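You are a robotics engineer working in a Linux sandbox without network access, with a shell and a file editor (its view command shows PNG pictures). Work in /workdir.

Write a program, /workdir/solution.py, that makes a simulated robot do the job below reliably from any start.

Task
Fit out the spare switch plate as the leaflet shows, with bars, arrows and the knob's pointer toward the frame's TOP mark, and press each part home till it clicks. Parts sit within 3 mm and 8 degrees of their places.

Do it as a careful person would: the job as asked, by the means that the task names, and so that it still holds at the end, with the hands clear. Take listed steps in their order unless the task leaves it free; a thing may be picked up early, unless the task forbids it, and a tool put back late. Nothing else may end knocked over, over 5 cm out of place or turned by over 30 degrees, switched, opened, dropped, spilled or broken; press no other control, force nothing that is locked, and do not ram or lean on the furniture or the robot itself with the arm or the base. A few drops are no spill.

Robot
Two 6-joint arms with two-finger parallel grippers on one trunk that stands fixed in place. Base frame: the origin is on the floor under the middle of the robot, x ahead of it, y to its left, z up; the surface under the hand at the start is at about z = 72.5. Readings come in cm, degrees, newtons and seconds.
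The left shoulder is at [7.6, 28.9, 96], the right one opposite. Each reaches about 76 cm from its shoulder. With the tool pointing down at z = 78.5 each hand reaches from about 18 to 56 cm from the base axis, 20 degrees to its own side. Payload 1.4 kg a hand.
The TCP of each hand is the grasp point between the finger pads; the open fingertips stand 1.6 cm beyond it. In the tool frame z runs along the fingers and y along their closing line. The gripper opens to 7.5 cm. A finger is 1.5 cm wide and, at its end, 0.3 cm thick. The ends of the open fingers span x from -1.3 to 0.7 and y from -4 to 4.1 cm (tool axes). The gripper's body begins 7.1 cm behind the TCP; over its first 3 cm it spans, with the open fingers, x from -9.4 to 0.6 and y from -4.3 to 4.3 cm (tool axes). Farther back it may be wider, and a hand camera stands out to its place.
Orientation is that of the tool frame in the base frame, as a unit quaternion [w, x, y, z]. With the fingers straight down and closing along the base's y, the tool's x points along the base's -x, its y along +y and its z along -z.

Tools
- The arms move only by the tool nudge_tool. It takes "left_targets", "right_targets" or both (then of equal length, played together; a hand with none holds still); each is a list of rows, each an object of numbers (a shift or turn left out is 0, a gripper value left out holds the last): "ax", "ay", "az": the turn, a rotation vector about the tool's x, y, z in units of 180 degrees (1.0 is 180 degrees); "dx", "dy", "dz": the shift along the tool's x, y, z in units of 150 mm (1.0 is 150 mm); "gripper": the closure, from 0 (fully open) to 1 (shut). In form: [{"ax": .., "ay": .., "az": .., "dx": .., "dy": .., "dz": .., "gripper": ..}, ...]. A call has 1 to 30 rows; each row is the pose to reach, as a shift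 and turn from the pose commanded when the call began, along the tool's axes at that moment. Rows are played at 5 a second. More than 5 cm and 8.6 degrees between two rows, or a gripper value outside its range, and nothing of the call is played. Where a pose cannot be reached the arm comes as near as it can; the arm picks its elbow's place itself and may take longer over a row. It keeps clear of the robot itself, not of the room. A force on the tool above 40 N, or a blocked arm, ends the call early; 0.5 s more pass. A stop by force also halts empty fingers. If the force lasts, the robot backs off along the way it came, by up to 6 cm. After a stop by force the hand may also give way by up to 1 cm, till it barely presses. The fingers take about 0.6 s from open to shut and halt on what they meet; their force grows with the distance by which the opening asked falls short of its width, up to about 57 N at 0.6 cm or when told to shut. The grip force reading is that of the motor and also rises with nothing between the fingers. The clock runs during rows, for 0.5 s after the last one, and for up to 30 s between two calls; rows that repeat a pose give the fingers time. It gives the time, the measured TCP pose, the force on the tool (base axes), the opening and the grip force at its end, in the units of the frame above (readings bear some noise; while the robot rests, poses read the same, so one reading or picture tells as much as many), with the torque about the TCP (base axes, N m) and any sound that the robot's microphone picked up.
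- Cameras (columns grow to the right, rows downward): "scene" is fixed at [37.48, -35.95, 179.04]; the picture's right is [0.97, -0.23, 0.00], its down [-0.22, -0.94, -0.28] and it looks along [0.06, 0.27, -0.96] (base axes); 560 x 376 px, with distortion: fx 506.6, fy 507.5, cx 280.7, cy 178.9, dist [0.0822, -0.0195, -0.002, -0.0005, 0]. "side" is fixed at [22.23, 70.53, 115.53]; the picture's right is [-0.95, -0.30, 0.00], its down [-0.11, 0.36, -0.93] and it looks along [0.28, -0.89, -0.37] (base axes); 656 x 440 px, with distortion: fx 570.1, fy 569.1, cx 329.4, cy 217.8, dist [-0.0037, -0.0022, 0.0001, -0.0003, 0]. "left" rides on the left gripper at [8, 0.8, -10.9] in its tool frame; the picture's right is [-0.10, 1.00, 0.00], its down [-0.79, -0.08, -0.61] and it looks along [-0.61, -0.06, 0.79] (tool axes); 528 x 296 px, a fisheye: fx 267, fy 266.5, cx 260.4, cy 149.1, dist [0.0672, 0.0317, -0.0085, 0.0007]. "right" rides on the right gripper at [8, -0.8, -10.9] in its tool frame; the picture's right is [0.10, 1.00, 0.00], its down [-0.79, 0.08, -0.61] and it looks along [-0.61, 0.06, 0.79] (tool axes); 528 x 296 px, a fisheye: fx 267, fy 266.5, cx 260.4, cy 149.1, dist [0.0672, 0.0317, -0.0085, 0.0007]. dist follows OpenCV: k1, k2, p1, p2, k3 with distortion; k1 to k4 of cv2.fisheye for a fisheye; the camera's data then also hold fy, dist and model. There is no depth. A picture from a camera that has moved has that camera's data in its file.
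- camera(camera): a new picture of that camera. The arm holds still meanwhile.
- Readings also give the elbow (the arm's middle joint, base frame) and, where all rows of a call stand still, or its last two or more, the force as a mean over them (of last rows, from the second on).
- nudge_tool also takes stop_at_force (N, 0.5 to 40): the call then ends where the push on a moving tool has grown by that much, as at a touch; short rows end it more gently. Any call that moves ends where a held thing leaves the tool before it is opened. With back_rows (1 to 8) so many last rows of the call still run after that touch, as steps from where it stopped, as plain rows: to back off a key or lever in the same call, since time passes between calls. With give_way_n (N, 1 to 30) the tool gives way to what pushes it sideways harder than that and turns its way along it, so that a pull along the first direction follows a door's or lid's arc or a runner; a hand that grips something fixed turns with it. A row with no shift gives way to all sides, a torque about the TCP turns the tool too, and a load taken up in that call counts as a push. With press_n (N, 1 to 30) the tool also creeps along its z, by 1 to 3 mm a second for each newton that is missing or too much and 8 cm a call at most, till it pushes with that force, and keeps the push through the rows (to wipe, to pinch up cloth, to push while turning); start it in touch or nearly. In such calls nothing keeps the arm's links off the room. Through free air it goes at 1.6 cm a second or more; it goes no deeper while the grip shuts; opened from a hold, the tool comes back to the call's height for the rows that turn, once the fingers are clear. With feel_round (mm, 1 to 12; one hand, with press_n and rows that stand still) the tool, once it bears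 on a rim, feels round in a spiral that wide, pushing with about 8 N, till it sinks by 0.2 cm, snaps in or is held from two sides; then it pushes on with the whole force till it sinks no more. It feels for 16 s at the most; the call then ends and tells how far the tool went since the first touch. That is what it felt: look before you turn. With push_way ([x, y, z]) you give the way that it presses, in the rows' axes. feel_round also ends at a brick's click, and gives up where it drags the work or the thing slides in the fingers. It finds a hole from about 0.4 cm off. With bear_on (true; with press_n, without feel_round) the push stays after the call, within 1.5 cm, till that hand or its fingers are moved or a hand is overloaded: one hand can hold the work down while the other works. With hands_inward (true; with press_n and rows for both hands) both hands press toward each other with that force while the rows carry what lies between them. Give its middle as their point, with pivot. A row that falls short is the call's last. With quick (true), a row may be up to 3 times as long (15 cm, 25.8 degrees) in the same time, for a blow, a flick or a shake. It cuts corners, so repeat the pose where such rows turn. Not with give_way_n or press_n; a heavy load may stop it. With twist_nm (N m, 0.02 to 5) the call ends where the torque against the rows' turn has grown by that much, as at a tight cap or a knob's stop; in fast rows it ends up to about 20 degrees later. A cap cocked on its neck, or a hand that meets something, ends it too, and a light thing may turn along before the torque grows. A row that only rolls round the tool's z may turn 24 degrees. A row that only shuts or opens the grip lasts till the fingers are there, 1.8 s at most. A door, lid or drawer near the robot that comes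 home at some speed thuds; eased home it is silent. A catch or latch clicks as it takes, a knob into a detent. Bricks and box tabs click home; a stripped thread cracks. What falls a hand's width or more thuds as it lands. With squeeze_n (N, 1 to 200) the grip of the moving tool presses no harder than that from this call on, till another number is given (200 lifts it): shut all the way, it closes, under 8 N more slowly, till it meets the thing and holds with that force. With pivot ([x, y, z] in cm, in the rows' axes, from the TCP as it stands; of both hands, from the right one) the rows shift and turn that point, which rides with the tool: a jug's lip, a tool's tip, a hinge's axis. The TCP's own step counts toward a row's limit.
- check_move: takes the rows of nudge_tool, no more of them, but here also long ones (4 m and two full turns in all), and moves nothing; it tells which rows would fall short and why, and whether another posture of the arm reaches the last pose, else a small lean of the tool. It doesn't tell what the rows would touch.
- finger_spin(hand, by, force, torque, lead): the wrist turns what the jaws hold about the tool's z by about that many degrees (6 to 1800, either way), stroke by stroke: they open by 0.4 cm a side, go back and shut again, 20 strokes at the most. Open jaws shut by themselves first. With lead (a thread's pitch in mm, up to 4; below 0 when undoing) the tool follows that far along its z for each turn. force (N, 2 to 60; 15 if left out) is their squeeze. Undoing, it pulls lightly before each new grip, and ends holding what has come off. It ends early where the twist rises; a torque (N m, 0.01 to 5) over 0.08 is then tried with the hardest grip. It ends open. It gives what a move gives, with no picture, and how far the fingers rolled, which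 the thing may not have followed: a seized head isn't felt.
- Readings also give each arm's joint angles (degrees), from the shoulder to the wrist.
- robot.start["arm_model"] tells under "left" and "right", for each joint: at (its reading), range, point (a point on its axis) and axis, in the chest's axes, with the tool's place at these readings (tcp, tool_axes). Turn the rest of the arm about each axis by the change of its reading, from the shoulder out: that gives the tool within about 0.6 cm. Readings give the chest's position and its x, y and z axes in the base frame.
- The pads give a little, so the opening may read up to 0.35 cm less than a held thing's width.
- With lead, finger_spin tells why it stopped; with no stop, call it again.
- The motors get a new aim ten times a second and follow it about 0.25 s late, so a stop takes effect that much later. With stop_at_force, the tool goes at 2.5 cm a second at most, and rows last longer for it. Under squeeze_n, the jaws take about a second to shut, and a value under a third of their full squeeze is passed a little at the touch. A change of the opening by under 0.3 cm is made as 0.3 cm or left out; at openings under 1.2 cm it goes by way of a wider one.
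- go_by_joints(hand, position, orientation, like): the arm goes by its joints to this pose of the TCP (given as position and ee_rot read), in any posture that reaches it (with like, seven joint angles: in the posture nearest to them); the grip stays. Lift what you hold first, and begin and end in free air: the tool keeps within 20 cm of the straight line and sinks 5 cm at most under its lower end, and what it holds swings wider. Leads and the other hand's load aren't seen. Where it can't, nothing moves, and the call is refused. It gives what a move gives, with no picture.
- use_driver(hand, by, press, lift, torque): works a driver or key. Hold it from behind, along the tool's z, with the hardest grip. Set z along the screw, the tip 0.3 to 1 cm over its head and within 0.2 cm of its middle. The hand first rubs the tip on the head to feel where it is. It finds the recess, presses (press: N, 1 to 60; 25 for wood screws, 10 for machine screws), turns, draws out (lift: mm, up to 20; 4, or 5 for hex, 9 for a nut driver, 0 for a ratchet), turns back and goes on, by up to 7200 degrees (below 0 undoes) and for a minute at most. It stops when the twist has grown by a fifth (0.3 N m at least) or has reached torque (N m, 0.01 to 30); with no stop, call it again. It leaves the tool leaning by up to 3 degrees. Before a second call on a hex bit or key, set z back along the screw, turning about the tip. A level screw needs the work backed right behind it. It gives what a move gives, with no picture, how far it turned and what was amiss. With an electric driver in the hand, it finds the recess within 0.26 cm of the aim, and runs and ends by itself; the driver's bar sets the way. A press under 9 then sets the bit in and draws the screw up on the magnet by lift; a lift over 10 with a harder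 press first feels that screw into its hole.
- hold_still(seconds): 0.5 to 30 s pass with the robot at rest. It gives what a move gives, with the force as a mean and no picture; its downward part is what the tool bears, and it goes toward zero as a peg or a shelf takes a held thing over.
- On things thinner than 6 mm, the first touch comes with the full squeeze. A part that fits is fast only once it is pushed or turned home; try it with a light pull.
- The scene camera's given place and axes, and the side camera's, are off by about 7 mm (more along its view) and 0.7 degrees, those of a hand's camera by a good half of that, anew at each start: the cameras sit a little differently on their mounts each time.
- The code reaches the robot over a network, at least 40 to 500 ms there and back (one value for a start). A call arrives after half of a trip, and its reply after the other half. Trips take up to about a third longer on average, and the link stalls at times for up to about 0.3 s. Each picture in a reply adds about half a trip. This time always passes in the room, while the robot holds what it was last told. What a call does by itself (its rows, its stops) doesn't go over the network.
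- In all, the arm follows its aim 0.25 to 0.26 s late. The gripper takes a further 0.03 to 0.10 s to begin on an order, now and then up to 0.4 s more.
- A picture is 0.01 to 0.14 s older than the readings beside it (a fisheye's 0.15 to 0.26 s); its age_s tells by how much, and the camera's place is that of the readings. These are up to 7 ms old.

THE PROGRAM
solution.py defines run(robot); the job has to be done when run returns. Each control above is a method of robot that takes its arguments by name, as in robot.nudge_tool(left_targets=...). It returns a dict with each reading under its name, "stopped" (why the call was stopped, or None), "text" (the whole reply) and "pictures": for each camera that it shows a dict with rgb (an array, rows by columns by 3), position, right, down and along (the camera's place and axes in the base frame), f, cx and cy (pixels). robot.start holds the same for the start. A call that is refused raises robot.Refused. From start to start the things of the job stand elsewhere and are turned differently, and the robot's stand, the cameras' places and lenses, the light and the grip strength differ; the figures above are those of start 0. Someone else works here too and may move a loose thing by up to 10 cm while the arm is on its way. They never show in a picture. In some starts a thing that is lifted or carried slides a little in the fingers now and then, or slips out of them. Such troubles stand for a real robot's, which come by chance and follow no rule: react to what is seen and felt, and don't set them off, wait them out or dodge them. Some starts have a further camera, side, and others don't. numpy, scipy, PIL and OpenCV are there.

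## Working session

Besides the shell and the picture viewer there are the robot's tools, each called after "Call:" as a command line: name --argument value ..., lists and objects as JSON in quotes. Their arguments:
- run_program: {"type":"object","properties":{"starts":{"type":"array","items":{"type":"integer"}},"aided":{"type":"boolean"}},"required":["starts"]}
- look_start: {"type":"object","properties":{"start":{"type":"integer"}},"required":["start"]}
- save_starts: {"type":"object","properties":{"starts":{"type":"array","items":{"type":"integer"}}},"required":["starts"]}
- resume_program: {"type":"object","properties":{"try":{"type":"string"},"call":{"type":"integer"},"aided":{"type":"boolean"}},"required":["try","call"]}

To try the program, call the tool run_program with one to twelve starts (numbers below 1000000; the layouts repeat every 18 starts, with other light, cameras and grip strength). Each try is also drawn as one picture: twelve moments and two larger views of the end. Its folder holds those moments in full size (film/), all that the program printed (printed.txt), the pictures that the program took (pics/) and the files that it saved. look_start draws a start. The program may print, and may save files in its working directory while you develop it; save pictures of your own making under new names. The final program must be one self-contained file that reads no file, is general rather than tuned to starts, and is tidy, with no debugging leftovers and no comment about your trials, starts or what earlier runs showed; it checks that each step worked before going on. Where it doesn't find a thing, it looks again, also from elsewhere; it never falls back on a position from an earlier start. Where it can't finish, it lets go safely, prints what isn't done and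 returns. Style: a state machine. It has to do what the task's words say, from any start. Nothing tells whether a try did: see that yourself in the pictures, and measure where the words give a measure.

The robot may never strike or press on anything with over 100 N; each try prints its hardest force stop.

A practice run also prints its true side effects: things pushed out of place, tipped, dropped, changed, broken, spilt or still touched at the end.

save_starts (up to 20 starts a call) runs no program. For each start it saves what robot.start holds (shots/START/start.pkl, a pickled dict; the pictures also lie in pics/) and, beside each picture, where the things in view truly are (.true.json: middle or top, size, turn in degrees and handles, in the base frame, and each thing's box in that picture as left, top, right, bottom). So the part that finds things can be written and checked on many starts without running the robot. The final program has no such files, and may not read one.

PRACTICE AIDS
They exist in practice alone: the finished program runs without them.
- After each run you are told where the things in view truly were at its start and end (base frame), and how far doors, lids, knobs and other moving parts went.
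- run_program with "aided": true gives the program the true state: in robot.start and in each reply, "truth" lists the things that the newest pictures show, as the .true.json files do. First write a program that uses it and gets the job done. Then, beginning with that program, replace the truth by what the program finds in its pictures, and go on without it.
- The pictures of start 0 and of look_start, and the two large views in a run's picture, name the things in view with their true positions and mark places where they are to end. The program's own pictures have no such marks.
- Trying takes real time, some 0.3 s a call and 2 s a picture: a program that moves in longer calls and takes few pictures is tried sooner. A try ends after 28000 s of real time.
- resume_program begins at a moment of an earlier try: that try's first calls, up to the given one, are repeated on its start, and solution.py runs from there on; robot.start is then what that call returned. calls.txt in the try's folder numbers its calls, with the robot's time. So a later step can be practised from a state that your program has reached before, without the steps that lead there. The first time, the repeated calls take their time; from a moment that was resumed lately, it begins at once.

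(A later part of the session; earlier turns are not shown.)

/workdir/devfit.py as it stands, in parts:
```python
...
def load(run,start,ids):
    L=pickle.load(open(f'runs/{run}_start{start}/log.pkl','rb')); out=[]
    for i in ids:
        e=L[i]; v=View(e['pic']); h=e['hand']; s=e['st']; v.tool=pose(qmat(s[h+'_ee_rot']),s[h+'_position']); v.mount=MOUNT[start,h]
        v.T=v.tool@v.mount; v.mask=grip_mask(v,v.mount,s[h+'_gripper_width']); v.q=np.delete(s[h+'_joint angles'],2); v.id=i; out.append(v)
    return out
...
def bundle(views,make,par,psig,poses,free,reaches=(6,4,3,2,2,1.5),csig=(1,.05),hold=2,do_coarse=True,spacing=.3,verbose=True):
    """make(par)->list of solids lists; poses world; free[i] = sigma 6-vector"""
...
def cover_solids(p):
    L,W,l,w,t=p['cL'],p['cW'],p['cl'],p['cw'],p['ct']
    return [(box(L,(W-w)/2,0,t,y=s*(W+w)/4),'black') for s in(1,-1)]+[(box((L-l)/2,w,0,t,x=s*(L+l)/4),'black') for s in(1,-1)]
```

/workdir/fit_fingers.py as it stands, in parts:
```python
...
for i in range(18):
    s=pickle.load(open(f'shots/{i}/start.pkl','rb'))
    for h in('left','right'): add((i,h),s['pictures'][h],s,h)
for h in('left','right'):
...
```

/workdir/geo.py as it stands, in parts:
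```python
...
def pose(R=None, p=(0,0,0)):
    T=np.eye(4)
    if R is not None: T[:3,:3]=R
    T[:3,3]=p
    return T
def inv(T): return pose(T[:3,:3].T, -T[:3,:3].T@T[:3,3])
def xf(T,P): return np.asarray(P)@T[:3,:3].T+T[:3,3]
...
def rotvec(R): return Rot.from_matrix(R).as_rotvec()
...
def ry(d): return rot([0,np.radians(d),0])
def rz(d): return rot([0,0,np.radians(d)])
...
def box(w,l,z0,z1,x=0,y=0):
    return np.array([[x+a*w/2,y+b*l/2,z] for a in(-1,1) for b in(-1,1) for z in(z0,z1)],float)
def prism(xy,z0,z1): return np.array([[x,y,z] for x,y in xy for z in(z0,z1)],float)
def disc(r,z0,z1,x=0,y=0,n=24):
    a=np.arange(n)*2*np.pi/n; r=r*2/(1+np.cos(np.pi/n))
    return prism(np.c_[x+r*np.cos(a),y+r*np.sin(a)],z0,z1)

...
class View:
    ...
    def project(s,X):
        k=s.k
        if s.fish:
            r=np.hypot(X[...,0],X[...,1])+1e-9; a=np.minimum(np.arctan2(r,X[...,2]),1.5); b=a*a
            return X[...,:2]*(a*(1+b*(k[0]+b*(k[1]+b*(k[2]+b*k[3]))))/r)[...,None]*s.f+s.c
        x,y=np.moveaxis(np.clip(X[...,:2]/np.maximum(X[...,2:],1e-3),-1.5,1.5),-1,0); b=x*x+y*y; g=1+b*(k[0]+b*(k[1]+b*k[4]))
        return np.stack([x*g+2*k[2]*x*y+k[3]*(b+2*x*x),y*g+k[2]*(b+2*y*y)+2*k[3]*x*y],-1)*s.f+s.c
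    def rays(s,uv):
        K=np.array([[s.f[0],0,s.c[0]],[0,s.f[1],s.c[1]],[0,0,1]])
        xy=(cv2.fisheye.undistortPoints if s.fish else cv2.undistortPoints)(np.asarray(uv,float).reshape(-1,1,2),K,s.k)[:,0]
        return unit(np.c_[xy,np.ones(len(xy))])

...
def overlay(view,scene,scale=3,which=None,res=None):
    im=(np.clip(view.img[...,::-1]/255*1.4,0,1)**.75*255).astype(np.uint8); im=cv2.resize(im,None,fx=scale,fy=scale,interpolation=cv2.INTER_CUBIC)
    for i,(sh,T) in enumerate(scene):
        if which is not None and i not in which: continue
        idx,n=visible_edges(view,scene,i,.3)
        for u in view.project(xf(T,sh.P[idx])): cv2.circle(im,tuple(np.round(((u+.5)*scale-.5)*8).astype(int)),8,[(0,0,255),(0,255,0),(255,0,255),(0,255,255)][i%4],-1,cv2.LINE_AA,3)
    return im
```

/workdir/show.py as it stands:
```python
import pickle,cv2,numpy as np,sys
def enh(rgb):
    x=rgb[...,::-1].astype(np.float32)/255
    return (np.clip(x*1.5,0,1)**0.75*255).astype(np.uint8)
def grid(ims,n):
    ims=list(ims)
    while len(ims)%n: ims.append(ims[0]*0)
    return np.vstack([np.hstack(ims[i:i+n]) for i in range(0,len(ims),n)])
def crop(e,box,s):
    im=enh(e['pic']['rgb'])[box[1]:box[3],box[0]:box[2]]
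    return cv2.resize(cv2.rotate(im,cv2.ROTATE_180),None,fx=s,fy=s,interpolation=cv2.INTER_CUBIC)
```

View /workdir/v/a.png

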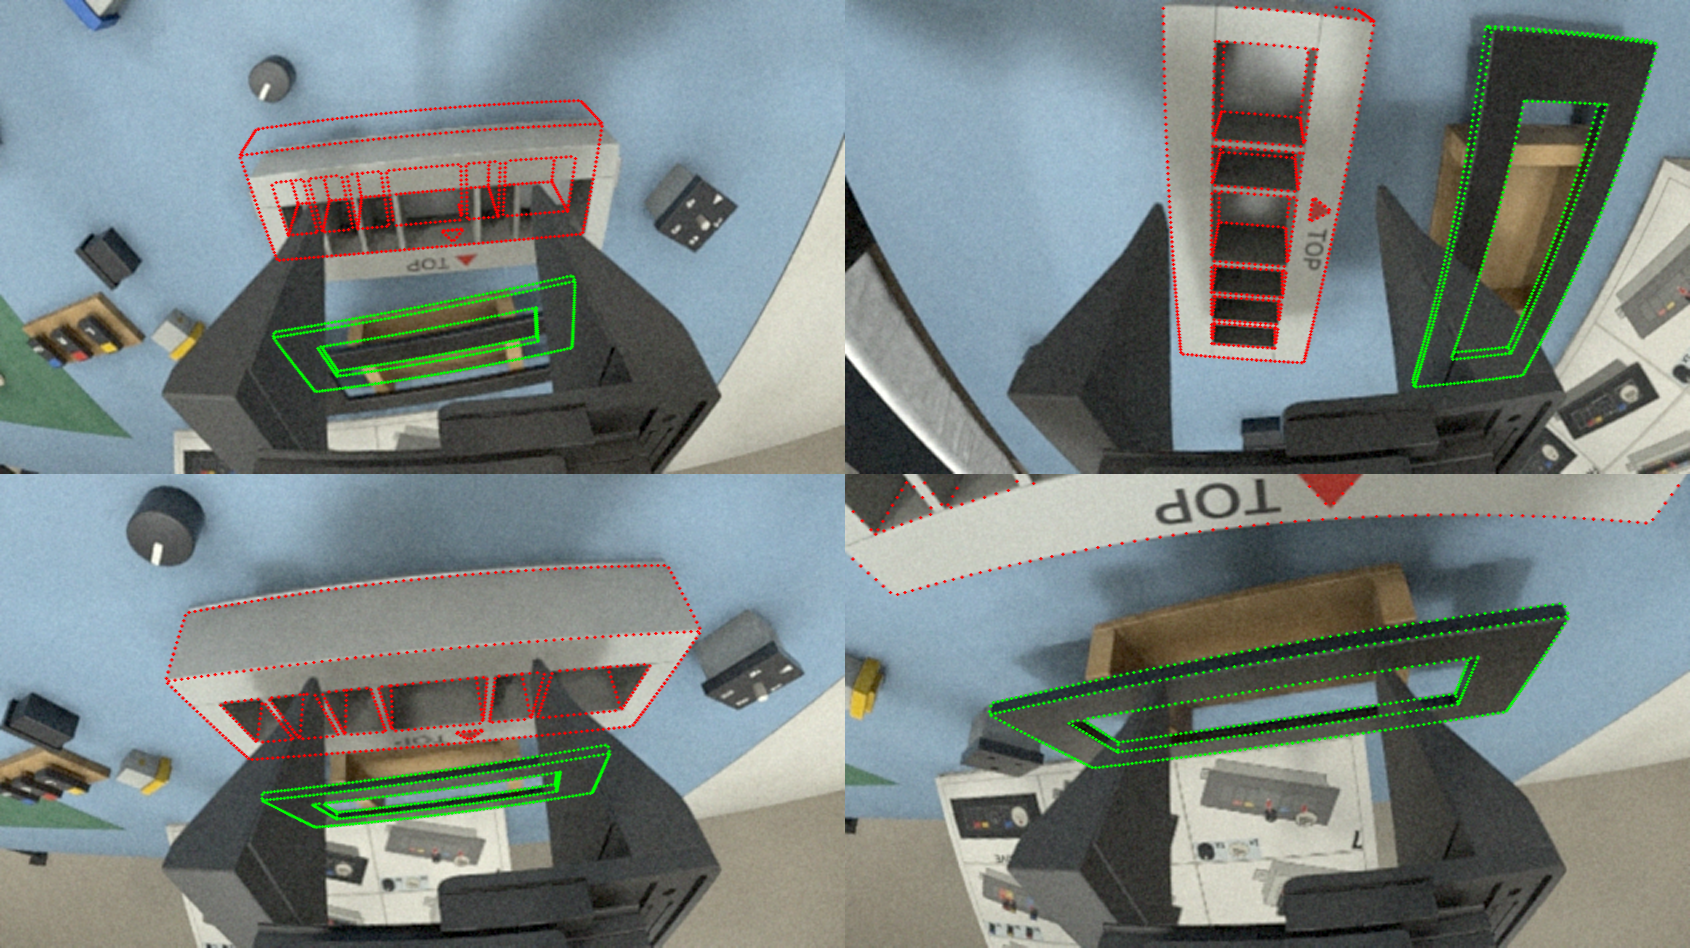

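```bash
cd /workdir; cat > f2.py <<'E'
from devfit import *
import sys,json
def truth(start):
    T={}
    for c in('scene','left','right','side'):
        for t in json.load(open(f'shots/{start}/pics/000_{c}.true.json'))['things']: T[t['name']]=t
    return T
def tp(t,h=None):
    R=rz(t['yaw'])@ry(-t['tilt']); return pose(R,np.array(t['centre'])-R@[0,0,(h or t['size'][2])/2])
def tiles(V,s=3):
    out=[]
    for v in V:
        u=v.project(v.scene[0][1][:3,3]+v.scene[0][1][:3,2]*1.5); x=int(np.clip(u[0]-60,0,v.w-120));y=int(np.clip(u[1]-50,0,v.h-100))
        out.append(cv2.rotate(overlay(v,v.scene,s)[y*s:(y+100)*s,x*s:(x+120)*s],cv2.ROTATE_180))
    return out
def errs(V):
    for v in V:
        E=v.C@inv(v.mount); print(' ',v.id,v.q,E[:3,3]-v.tool[:3,3],np.degrees(rotvec(E[:3,:3]@v.tool[:3,:3].T)))
fr=[[.04,.04,.04,.01,.01,.01]]; T12=truth(12); T0=truth(0); ims=[]
sw=lambda p:[[(box(p['bw'],p['bl'],0,p['bh']),'grey'),(box(p['fw'],p['fl'],p['bh'],p['fh']),'red'),(box(p['sw'],p['sl'],p['fh'],p['sh']),'red')]]
for n,ids in(('red switch module',range(9,18)),('blue switch module',[0,1,2,3,6,7,8])):
    V=load('005',12,ids); par=dict(bw=1.85,bl=3.8,bh=2.4,fw=2.2,fl=4.5,fh=3.2,sw=1.3,sl=3.5,sh=3.6)
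    bundle(V,sw,par,{'*':.2,'fl':.002},[tp(T12[n])],fr,reaches=(5,4,3,2,2,1.5),csig=(.5,.03),spacing=.15); errs(V); ims+=tiles(V[:4:3])
V=load('005',12,range(22,26)); par=dict(bw=4.1,bl=3.8,bh=2.4,fw=4.45,fl=4.5,fh=3.2,r1=.33,y1=1.2,r2=.25,x2=.95,y2=-1.)
so=lambda p:[[(box(p['bw'],p['bl'],0,p['bh']),'grey'),(box(p['fw'],p['fl'],p['bh'],p['fh']),'black'),(disc(p['r1'],p['fh'],p['fh']+.003,0,p['y1'],12),'hole')]+[(disc(p['r2'],p['fh'],p['fh']+.003,s*p['x2'],p['y2'],12),'hole') for s in(1,-1)]]
bundle(V,so,par,{'*':.2,'fl':.002},[tp(T12['socket module'])],fr,reaches=(5,4,3,3,2,2,1.5),csig=(.5,.03),spacing=.15); ims+=tiles(V[::3])
V=load('003',0,range(17,22)); par=dict(bw=4.1,bl=3.8,bh=2.4,fw=4.45,fl=4.5,fh=3.2,r=.3,sh=4.1,tw=.65,ty0=1.3,ty1=1.9)
re=lambda p:[[(box(p['bw'],p['bl'],0,p['bh']),'grey'),(box(p['fw'],p['fl'],p['bh'],p['fh']),'black'),(disc(p['r'],p['fh'],p['sh'],n=16),'white'),(prism([(-p['tw']/2,p['ty0']),(p['tw']/2,p['ty0']),(0,p['ty1'])],p['fh'],p['fh']+.003),'white')]]
bundle(V,re,par,{'*':.2,'fl':.002},[tp(T0['fan regulator'])],fr,reaches=(5,4,3,3,2,2,1.5),csig=(.5,.03),spacing=.15); ims+=tiles(V[::2])
V=load('003',0,[10,22,23,24,25]); par=dict(r=1.2,h=1.45,pw=.3,p0=.2,p1=1.15,ph=.05)
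kn=lambda p:[[(disc(p['r'],0,p['h'],n=32),'black'),(box(p['pw'],p['p1']-p['p0'],p['h'],p['h']+.02,y=(p['p0']+p['p1'])/2),'white')]]
bundle(V[1:],kn,par,{'*':.2,'r':.002},[tp(T0['regulator knob'])],fr,reaches=(5,4,3,3,2,2,1.5),csig=(.5,.01),spacing=.15); ims+=tiles(V[1::3])
V=load('005',12,range(27,32)); par=dict(w=2.1,l=4.4,h=.8,bw=1.85,b0=1.,b1=2.05)
ro=lambda p:[[(box(p['w'],p['l'],0,p['h']),'black'),(box(p['bw'],p['b1']-p['b0'],p['h'],p['h']+.003,y=(p['b0']+p['b1'])/2),'red')]]
bundle(V,ro,par,{'*':.2,'l':.002},[tp(T12['red barred rocker'])],fr,reaches=(5,4,3,3,2,2,1.5),csig=(.5,.03),spacing=.15); ims+=tiles(V[::4])
V=load('005',12,[20,21]); par=dict(r=2.,z0=.7,z1=.95,tw=2.,tl=.5,h=2.1,aw=.8,a0=.8,a1=1.7)
gu=lambda p:[[(disc(p['r'],p['z0'],p['z1'],n=40),'white'),(box(p['tw'],p['tl'],p['z1'],p['h']),'white'),(prism([(-p['aw']/2,p['a0']),(p['aw']/2,p['a0']),(0,p['a1'])],p['z1'],p['z1']+.003),'red')]]
bundle(V,gu,par,{'*':.2,'r':.002,'h':.02},[tp(T12['socket guard'])],fr,reaches=(5,4,3,3,2,2,1.5),csig=(.5,.02),spacing=.15); ims+=tiles(V)
cv2.imwrite('v/a.png',grid(ims,5))
E
time python3 f2.py
```

```text
median px 0.1239218245345596 1801
{'bw': '1.791+-0.004', 'bl': '3.769+-0.005', 'bh': '2.381+-0.005', 'fw': '2.176+-0.003', 'fl': '4.500+-0.002', 'fh': '3.160+-0.006', 'sw': '1.269+-0.004', 'sl': '3.542+-0.008', 'sh': '3.530+-0.006'}
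  9 [ 8.6 50.6 88.5 50.4 66.8 66.5] [ 0.089 -0.154  0.336] [ 3.214 -0.997 -0.252]
  10 [ 35.5  43.3 100.   40.2 124.4  96.7] [0.022 0.31  0.107] [ 1.359 -1.433 -1.308]
  11 [18.6 66.3 55.7 76.9 83.7 17.4] [ 0.043  0.138 -0.082] [-0.39  -0.959 -0.45 ]
  12 [ 23.   37.1 105.3  28.3  93.3  22.6] [-0.113  0.135  0.216] [-0.614 -1.164 -1.102]
  13 [ 30.3  28.  139.2 -23.4 108.7  24.3] [-0.298  0.172  0.36 ] [ 0.754 -0.236 -0.741]
  14 [ 20.4  27.  139.7 -24.3  84.2  -7.4] [-0.248 -0.03   0.411] [ 0.463  0.213 -0.824]
  15 [ 18.9  32.5 115.9  15.9  77.  -39.3] [-0.099 -0.039  0.233] [-0.224 -0.18  -0.541]
  16 [  10.    45.9   96.    44.9   55.7 -102.2] [ 0.18  -0.35   0.035] [-1.042  0.245 -0.575]
  17 [ 35.1  46.6  94.1  44.3 108.8 -73.9] [ 0.011 -0.098  0.408] [ 1.487 -0.625 -0.417]
median px 0.138244421980259 1371
{'bw': '1.782+-0.005', 'bl': '3.796+-0.004', 'bh': '2.365+-0.004', 'fw': '2.188+-0.004', 'fl': '4.500+-0.002', 'fh': '3.174+-0.006', 'sw': '1.296+-0.005', 'sl': '3.543+-0.009', 'sh': '3.555+-0.006'}
  0 [ 15.   32.5 123.7  30.4  65.9  73.4] [-0.014  0.088  0.09 ] [-1.681 -1.412 -0.087]
  1 [ 50.6  33.9 118.8  40.9 122.2 114.9] [-0.045  0.472  0.053] [ 2.047 -0.907 -1.269]
  2 [27.1 44.1 99.3 54.3 81.2 25.6] [-0.004  0.302 -0.032] [-3.313 -1.131 -1.221]
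  3 [ 35.4  21.1 131.9  18.3  95.6  34.8] [-0.236  0.226  0.064] [ 0.046 -1.72  -1.276]
  6 [ 30.4  17.1 142.6   2.5  80.1 -27.8] [-0.297 -0.198  0.246] [ 1.11  -0.61  -1.448]
  7 [ 17.4  27.4 130.1  24.2  55.  -92.9] [ 0.046 -0.453  0.058] [ 0.12   0.381 -0.693]
  8 [ 49.4  35.7 115.1  39.  106.8 -59.2] [-0.039  0.085  0.165] [0.691 0.572 0.028]
median px 0.08352775705085472 1021
{'bw': '3.957+-0.010', 'bl': '3.752+-0.007', 'bh': '2.342+-0.005', 'fw': '4.361+-0.012', 'fl': '4.500+-0.002', 'fh': '3.121+-0.006', 'r1': '0.339+-0.003', 'y1': '1.158+-0.005', 'r2': '0.264+-0.003', 'x2': '0.935+-0.004', 'y2': '-0.997+-0.010'}
median px 0.11547178145462211 1189
{'bw': '4.078+-0.010', 'bl': '3.776+-0.013', 'bh': '2.363+-0.010', 'fw': '4.429+-0.007', 'fl': '4.500+-0.002', 'fh': '3.127+-0.010', 'r': '0.298+-0.002', 'sh': '3.944+-0.012', 'tw': '0.272+-0.016', 'ty0': '1.511+-0.005', 'ty1': '2.929+-0.074'}
median px 0.12567000749454596 417
{'r': '1.200+-0.002', 'h': '1.485+-0.006', 'pw': '0.341+-0.008', 'p0': '0.089+-0.010', 'p1': '0.920+-0.023', 'ph': '0.050+-0.200'}
median px 0.10458042695413577 692
{'w': '2.140+-0.010', 'l': '4.400+-0.002', 'h': '0.784+-0.006', 'bw': '1.756+-0.008', 'b0': '0.945+-0.004', 'b1': '1.957+-0.007'}
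median px 0.14998579239714502 312
{'r': '2.000+-0.002', 'z0': '0.713+-0.020', 'z1': '0.992+-0.020', 'tw': '1.971+-0.021', 'tl': '0.565+-0.008', 'h': '2.099+-0.020', 'aw': '0.652+-0.064', 'a0': '0.896+-0.008', 'a1': '1.405+-0.086'}
real	0m16.172s
user	0m20.586s
sys	0m0.200s
```

View /workdir/v/a.png

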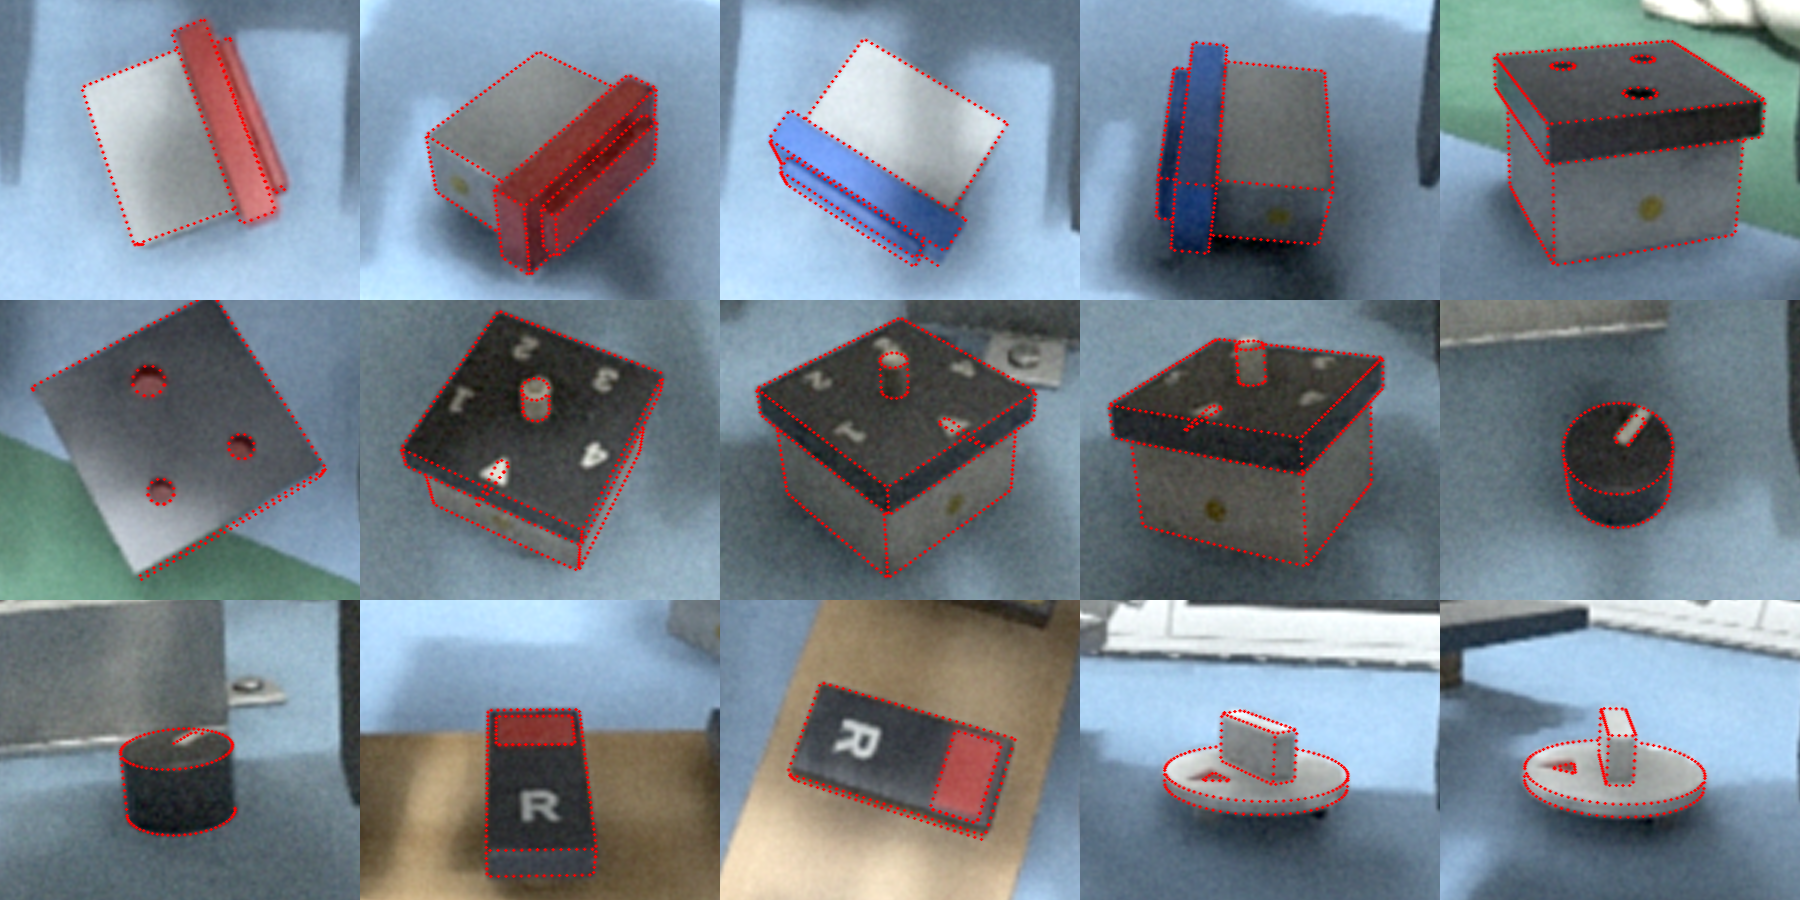

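```bash
cd /workdir
cat > leaf.py <<'E'
from devfit import *
import json,glob
ims=[]
for i in range(18):
    s=pickle.load(open(f'shots/{i}/start.pkl','rb')); v=View(s['pictures']['scene'])
    T=None
    for f in glob.glob(f'shots/{i}/pics/*.true.json'):
        for t in json.load(open(f))['things']:
            if 'leaflet' in t['name']: T=t
    g=cv2.GaussianBlur(v.img,(0,0),1); m=((g[...,2]<g[...,0]*1.25)&(g.mean(2)>np.median(g.mean(2))*1.05)).astype(np.uint8)
    uv=np.stack(np.meshgrid(np.arange(v.w),np.arange(v.h)),-1).reshape(-1,2); d=v.rays(uv)@v.T[:3,:3].T; P=(v.T[:3,3]+d*((72.5-v.T[2,3])/d[:,2])[:,None]).reshape(v.h,v.w,3)
    m&=(P[...,0]>68)&(np.abs(P[...,1])<55)
    gx,gy=np.meshgrid(np.arange(45,-45,-.2),np.arange(102,62,-.2)); Z=72.5+np.clip(gy-78,0,None)*0
    X=np.stack([gy,gx,Z+5],-1); u=v.project(xf(inv(v.T),X)).astype(np.float32)
    im=cv2.remap((np.clip(v.img[...,::-1]/255*1.3,0,1)**.8*255).astype(np.uint8),u[...,0],u[...,1],cv2.INTER_CUBIC); cv2.putText(im,str(i),(5,20),0,.7,(0,0,255),2); ims.append(im)
    print(i,T and (T['centre'],T['yaw']),end='; ')
cv2.imwrite('v/a.png',grid(ims,4))
E
python3 leaf.py
```

```text
0 None; 1 None; 2 None; 3 None; 4 None; 5 None; 6 None; 7 None; 8 None; 9 None; 10 None; 11 None; 12 None; 13 None; 14 None; 15 None; 16 None; 17 None; 
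```

View /workdir/v/a.png

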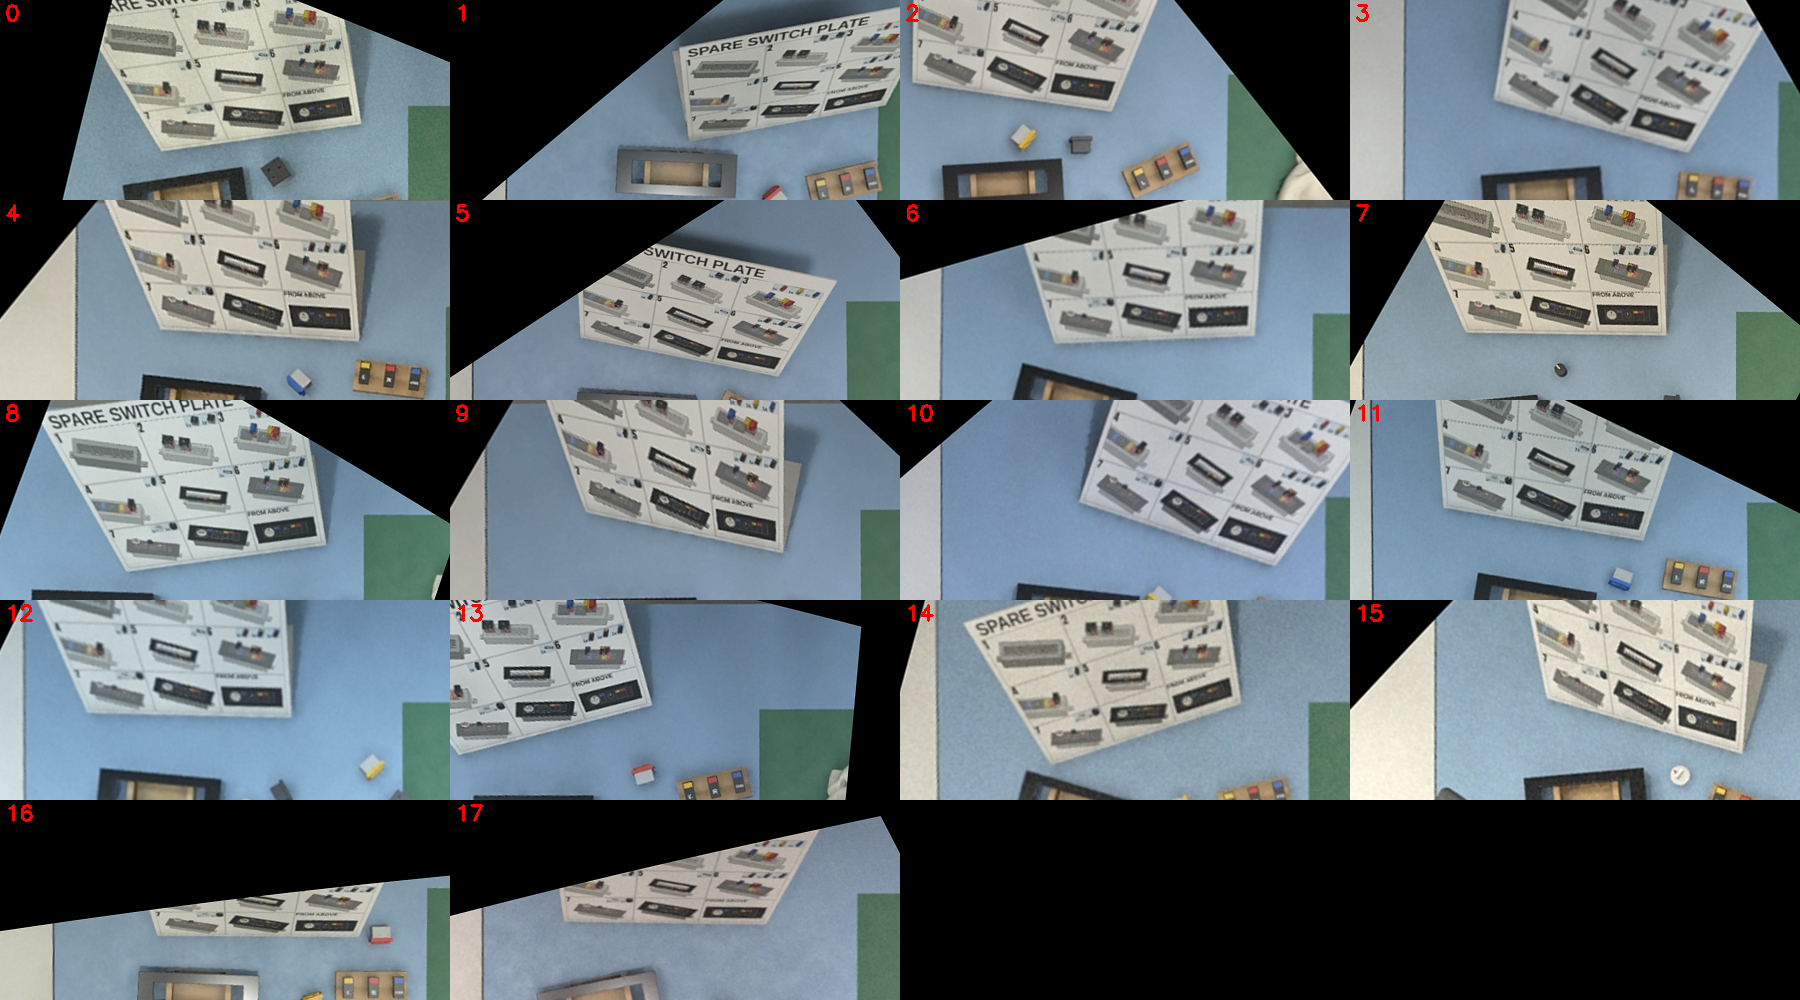

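```bash
cd /workdir; cat > f3.py <<'E'
exec(open('f2.py').read().split("sw=lambda")[0])
def rect(V,z,half=2.5,s=70):
    g=np.stack(np.meshgrid(np.arange(-half,half,1/s),-np.arange(-half,half,1/s)),-1); X=np.dstack([g,np.full(g.shape[:2],z)]); acc=[]
    for v in V:
        u=v.project(xf(v.scene[0][1],X)).astype(np.float32); acc.append(cv2.remap(v.img,u[...,0],u[...,1],cv2.INTER_CUBIC))
    im=(np.clip(np.mean(acc,0)[...,::-1]/255*1.6,0,1)**.75*255).astype(np.uint8).copy()
    for k in np.arange(-2,2.1,.5):
        for j in np.arange(-2,2.1,.5): cv2.circle(im,(int((k+half)*s),int((j+half)*s)),2 if k%1==0 and j%1==0 else 1,(0,255,0),-1)
    return im
kw=dict(reaches=(5,4,3,3,2,2,1.5),csig=(.5,.03),spacing=.15)
V=load('003',0,[17,18,20]); bundle(V,lambda p:[[(box(4.05,3.8,0,2.4),'grey'),(box(4.45,4.5,2.4,3.2),'black'),(disc(.3,3.2,p['sh'],n=16),'white')]],dict(sh=4.05),{'*':.1},[tp(T0['fan regulator'])],fr,**kw); ims.append(rect(V,3.2))
V=load('003',0,[22,24]); bundle(V,lambda p:[[(disc(1.2,0,p['h'],n=32),'black')]],dict(h=1.5),{'*':.1},[tp(T0['regulator knob'])],fr,reaches=(5,4,3,2),csig=(.5,.005),spacing=.15); ims.append(rect(V,1.5))
V=load('005',12,[27,30,31]); bundle(V,lambda p:[[(box(p['w'],4.4,0,.8),'black')]],dict(w=2.1),{'*':.1},[tp(T12['red barred rocker'])],fr,**kw); ims.append(rect(V,.8))
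V=load('004',0,[39]); bundle(V,lambda p:[[(disc(2,.7,1,n=40),'white'),(box(p['tw'],.55,1,2.1),'white')]],dict(tw=2.),{'*':.1},[tp(T0['socket guard'])],fr,**kw); ims.append(rect(V,1.))
V=load('005',12,[25]); bundle(V,lambda p:[[(box(4.05,3.8,0,2.4),'grey'),(box(p['w'],4.5,2.4,3.2),'black')]],dict(w=4.45),{'*':.1},[tp(T12['socket module'])],fr,**kw); ims.append(rect(V,3.2))
top=np.hstack(ims)
V=load('005',12,[26,27,28,29,30,31])
bo=lambda p:[[(box(p['L'],p['W'],0,p['h']),'wood')]+[(box(2.1,4.4,p['z'],p['z']+.8,x=k*p['u']),'black') for k in(-1,0,1)]+[(box(p['pw'],p['pl'],p['h'],p['z'],x=k*p['u']),'wood') for k in(-1,0,1)]]
bundle(V,bo,dict(L=15,W=6.4,h=1.,z=1.7,u=5.2,pw=1.3,pl=3.5),{'*':.3,'L':.01,'u':.03},[pose(rz(-84),[51.5,-30.6,72.5])],[[.1,.1,.01,.001,.001,.01]],reaches=(8,6,5,4,3,3,2,2),csig=(.5,.02))
a=cv2.resize(overlay(V[3],V[3].scene,2),(875,490))
V=load('003',0,[8,10,11,13,14,15,16])
re=lambda p:[[(box(p['L'],p['W'],0,p['h']),'wood')]+[(box(p['t'],p['W'],p['h'],p['H'],x=k*(p['L']-p['t'])/2),'wood') for k in(-1,1)]+[(v+[0,0,p['H']],m) for v,m in cover_solids(dict(cL=24.5,cW=8.9,cl=18.25,cw=4.65,ct=.6))]]
bundle(V,re,dict(L=13.2,W=9.2,h=.4,H=2.8,t=1.2),{'*':.3},[pose(rz(-81),[63.3,7.1,72.5])],[[.1,.1,.01,.001,.001,.01]],reaches=(8,6,5,4,3,3,2,2),csig=(.5,.02))
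b=cv2.resize(overlay(V[4],V[4].scene,2),(875,490))
cv2.imwrite('v/a.png',np.vstack([top,np.hstack([a,b])]))
E
python3 f3.py
```

```text
median px 0.09183414288233244 519
{'sh': '3.990+-0.007'}
median px 0.12635344255976053 187
{'h': '1.509+-0.015'}
median px 0.09244426944954007 361
{'w': '2.146+-0.005'}
median px 0.0885246797332966 123
{'tw': '2.104+-0.013'}
median px 0.051630906742148985 90
{'w': '4.427+-0.079'}
median px 0.19428914308183948 1968
{'L': '15.087+-0.006', 'W': '6.442+-0.003', 'h': '0.901+-0.002', 'z': '1.639+-0.002', 'u': '5.248+-0.003', 'pw': '1.040+-0.009', 'pl': '3.321+-0.016'}
median px 0.1469692052539988 3450
{'L': '13.177+-0.005', 'W': '9.213+-0.004', 'h': '0.377+-0.003', 'H': '2.831+-0.003', 't': '1.147+-0.003'}
```

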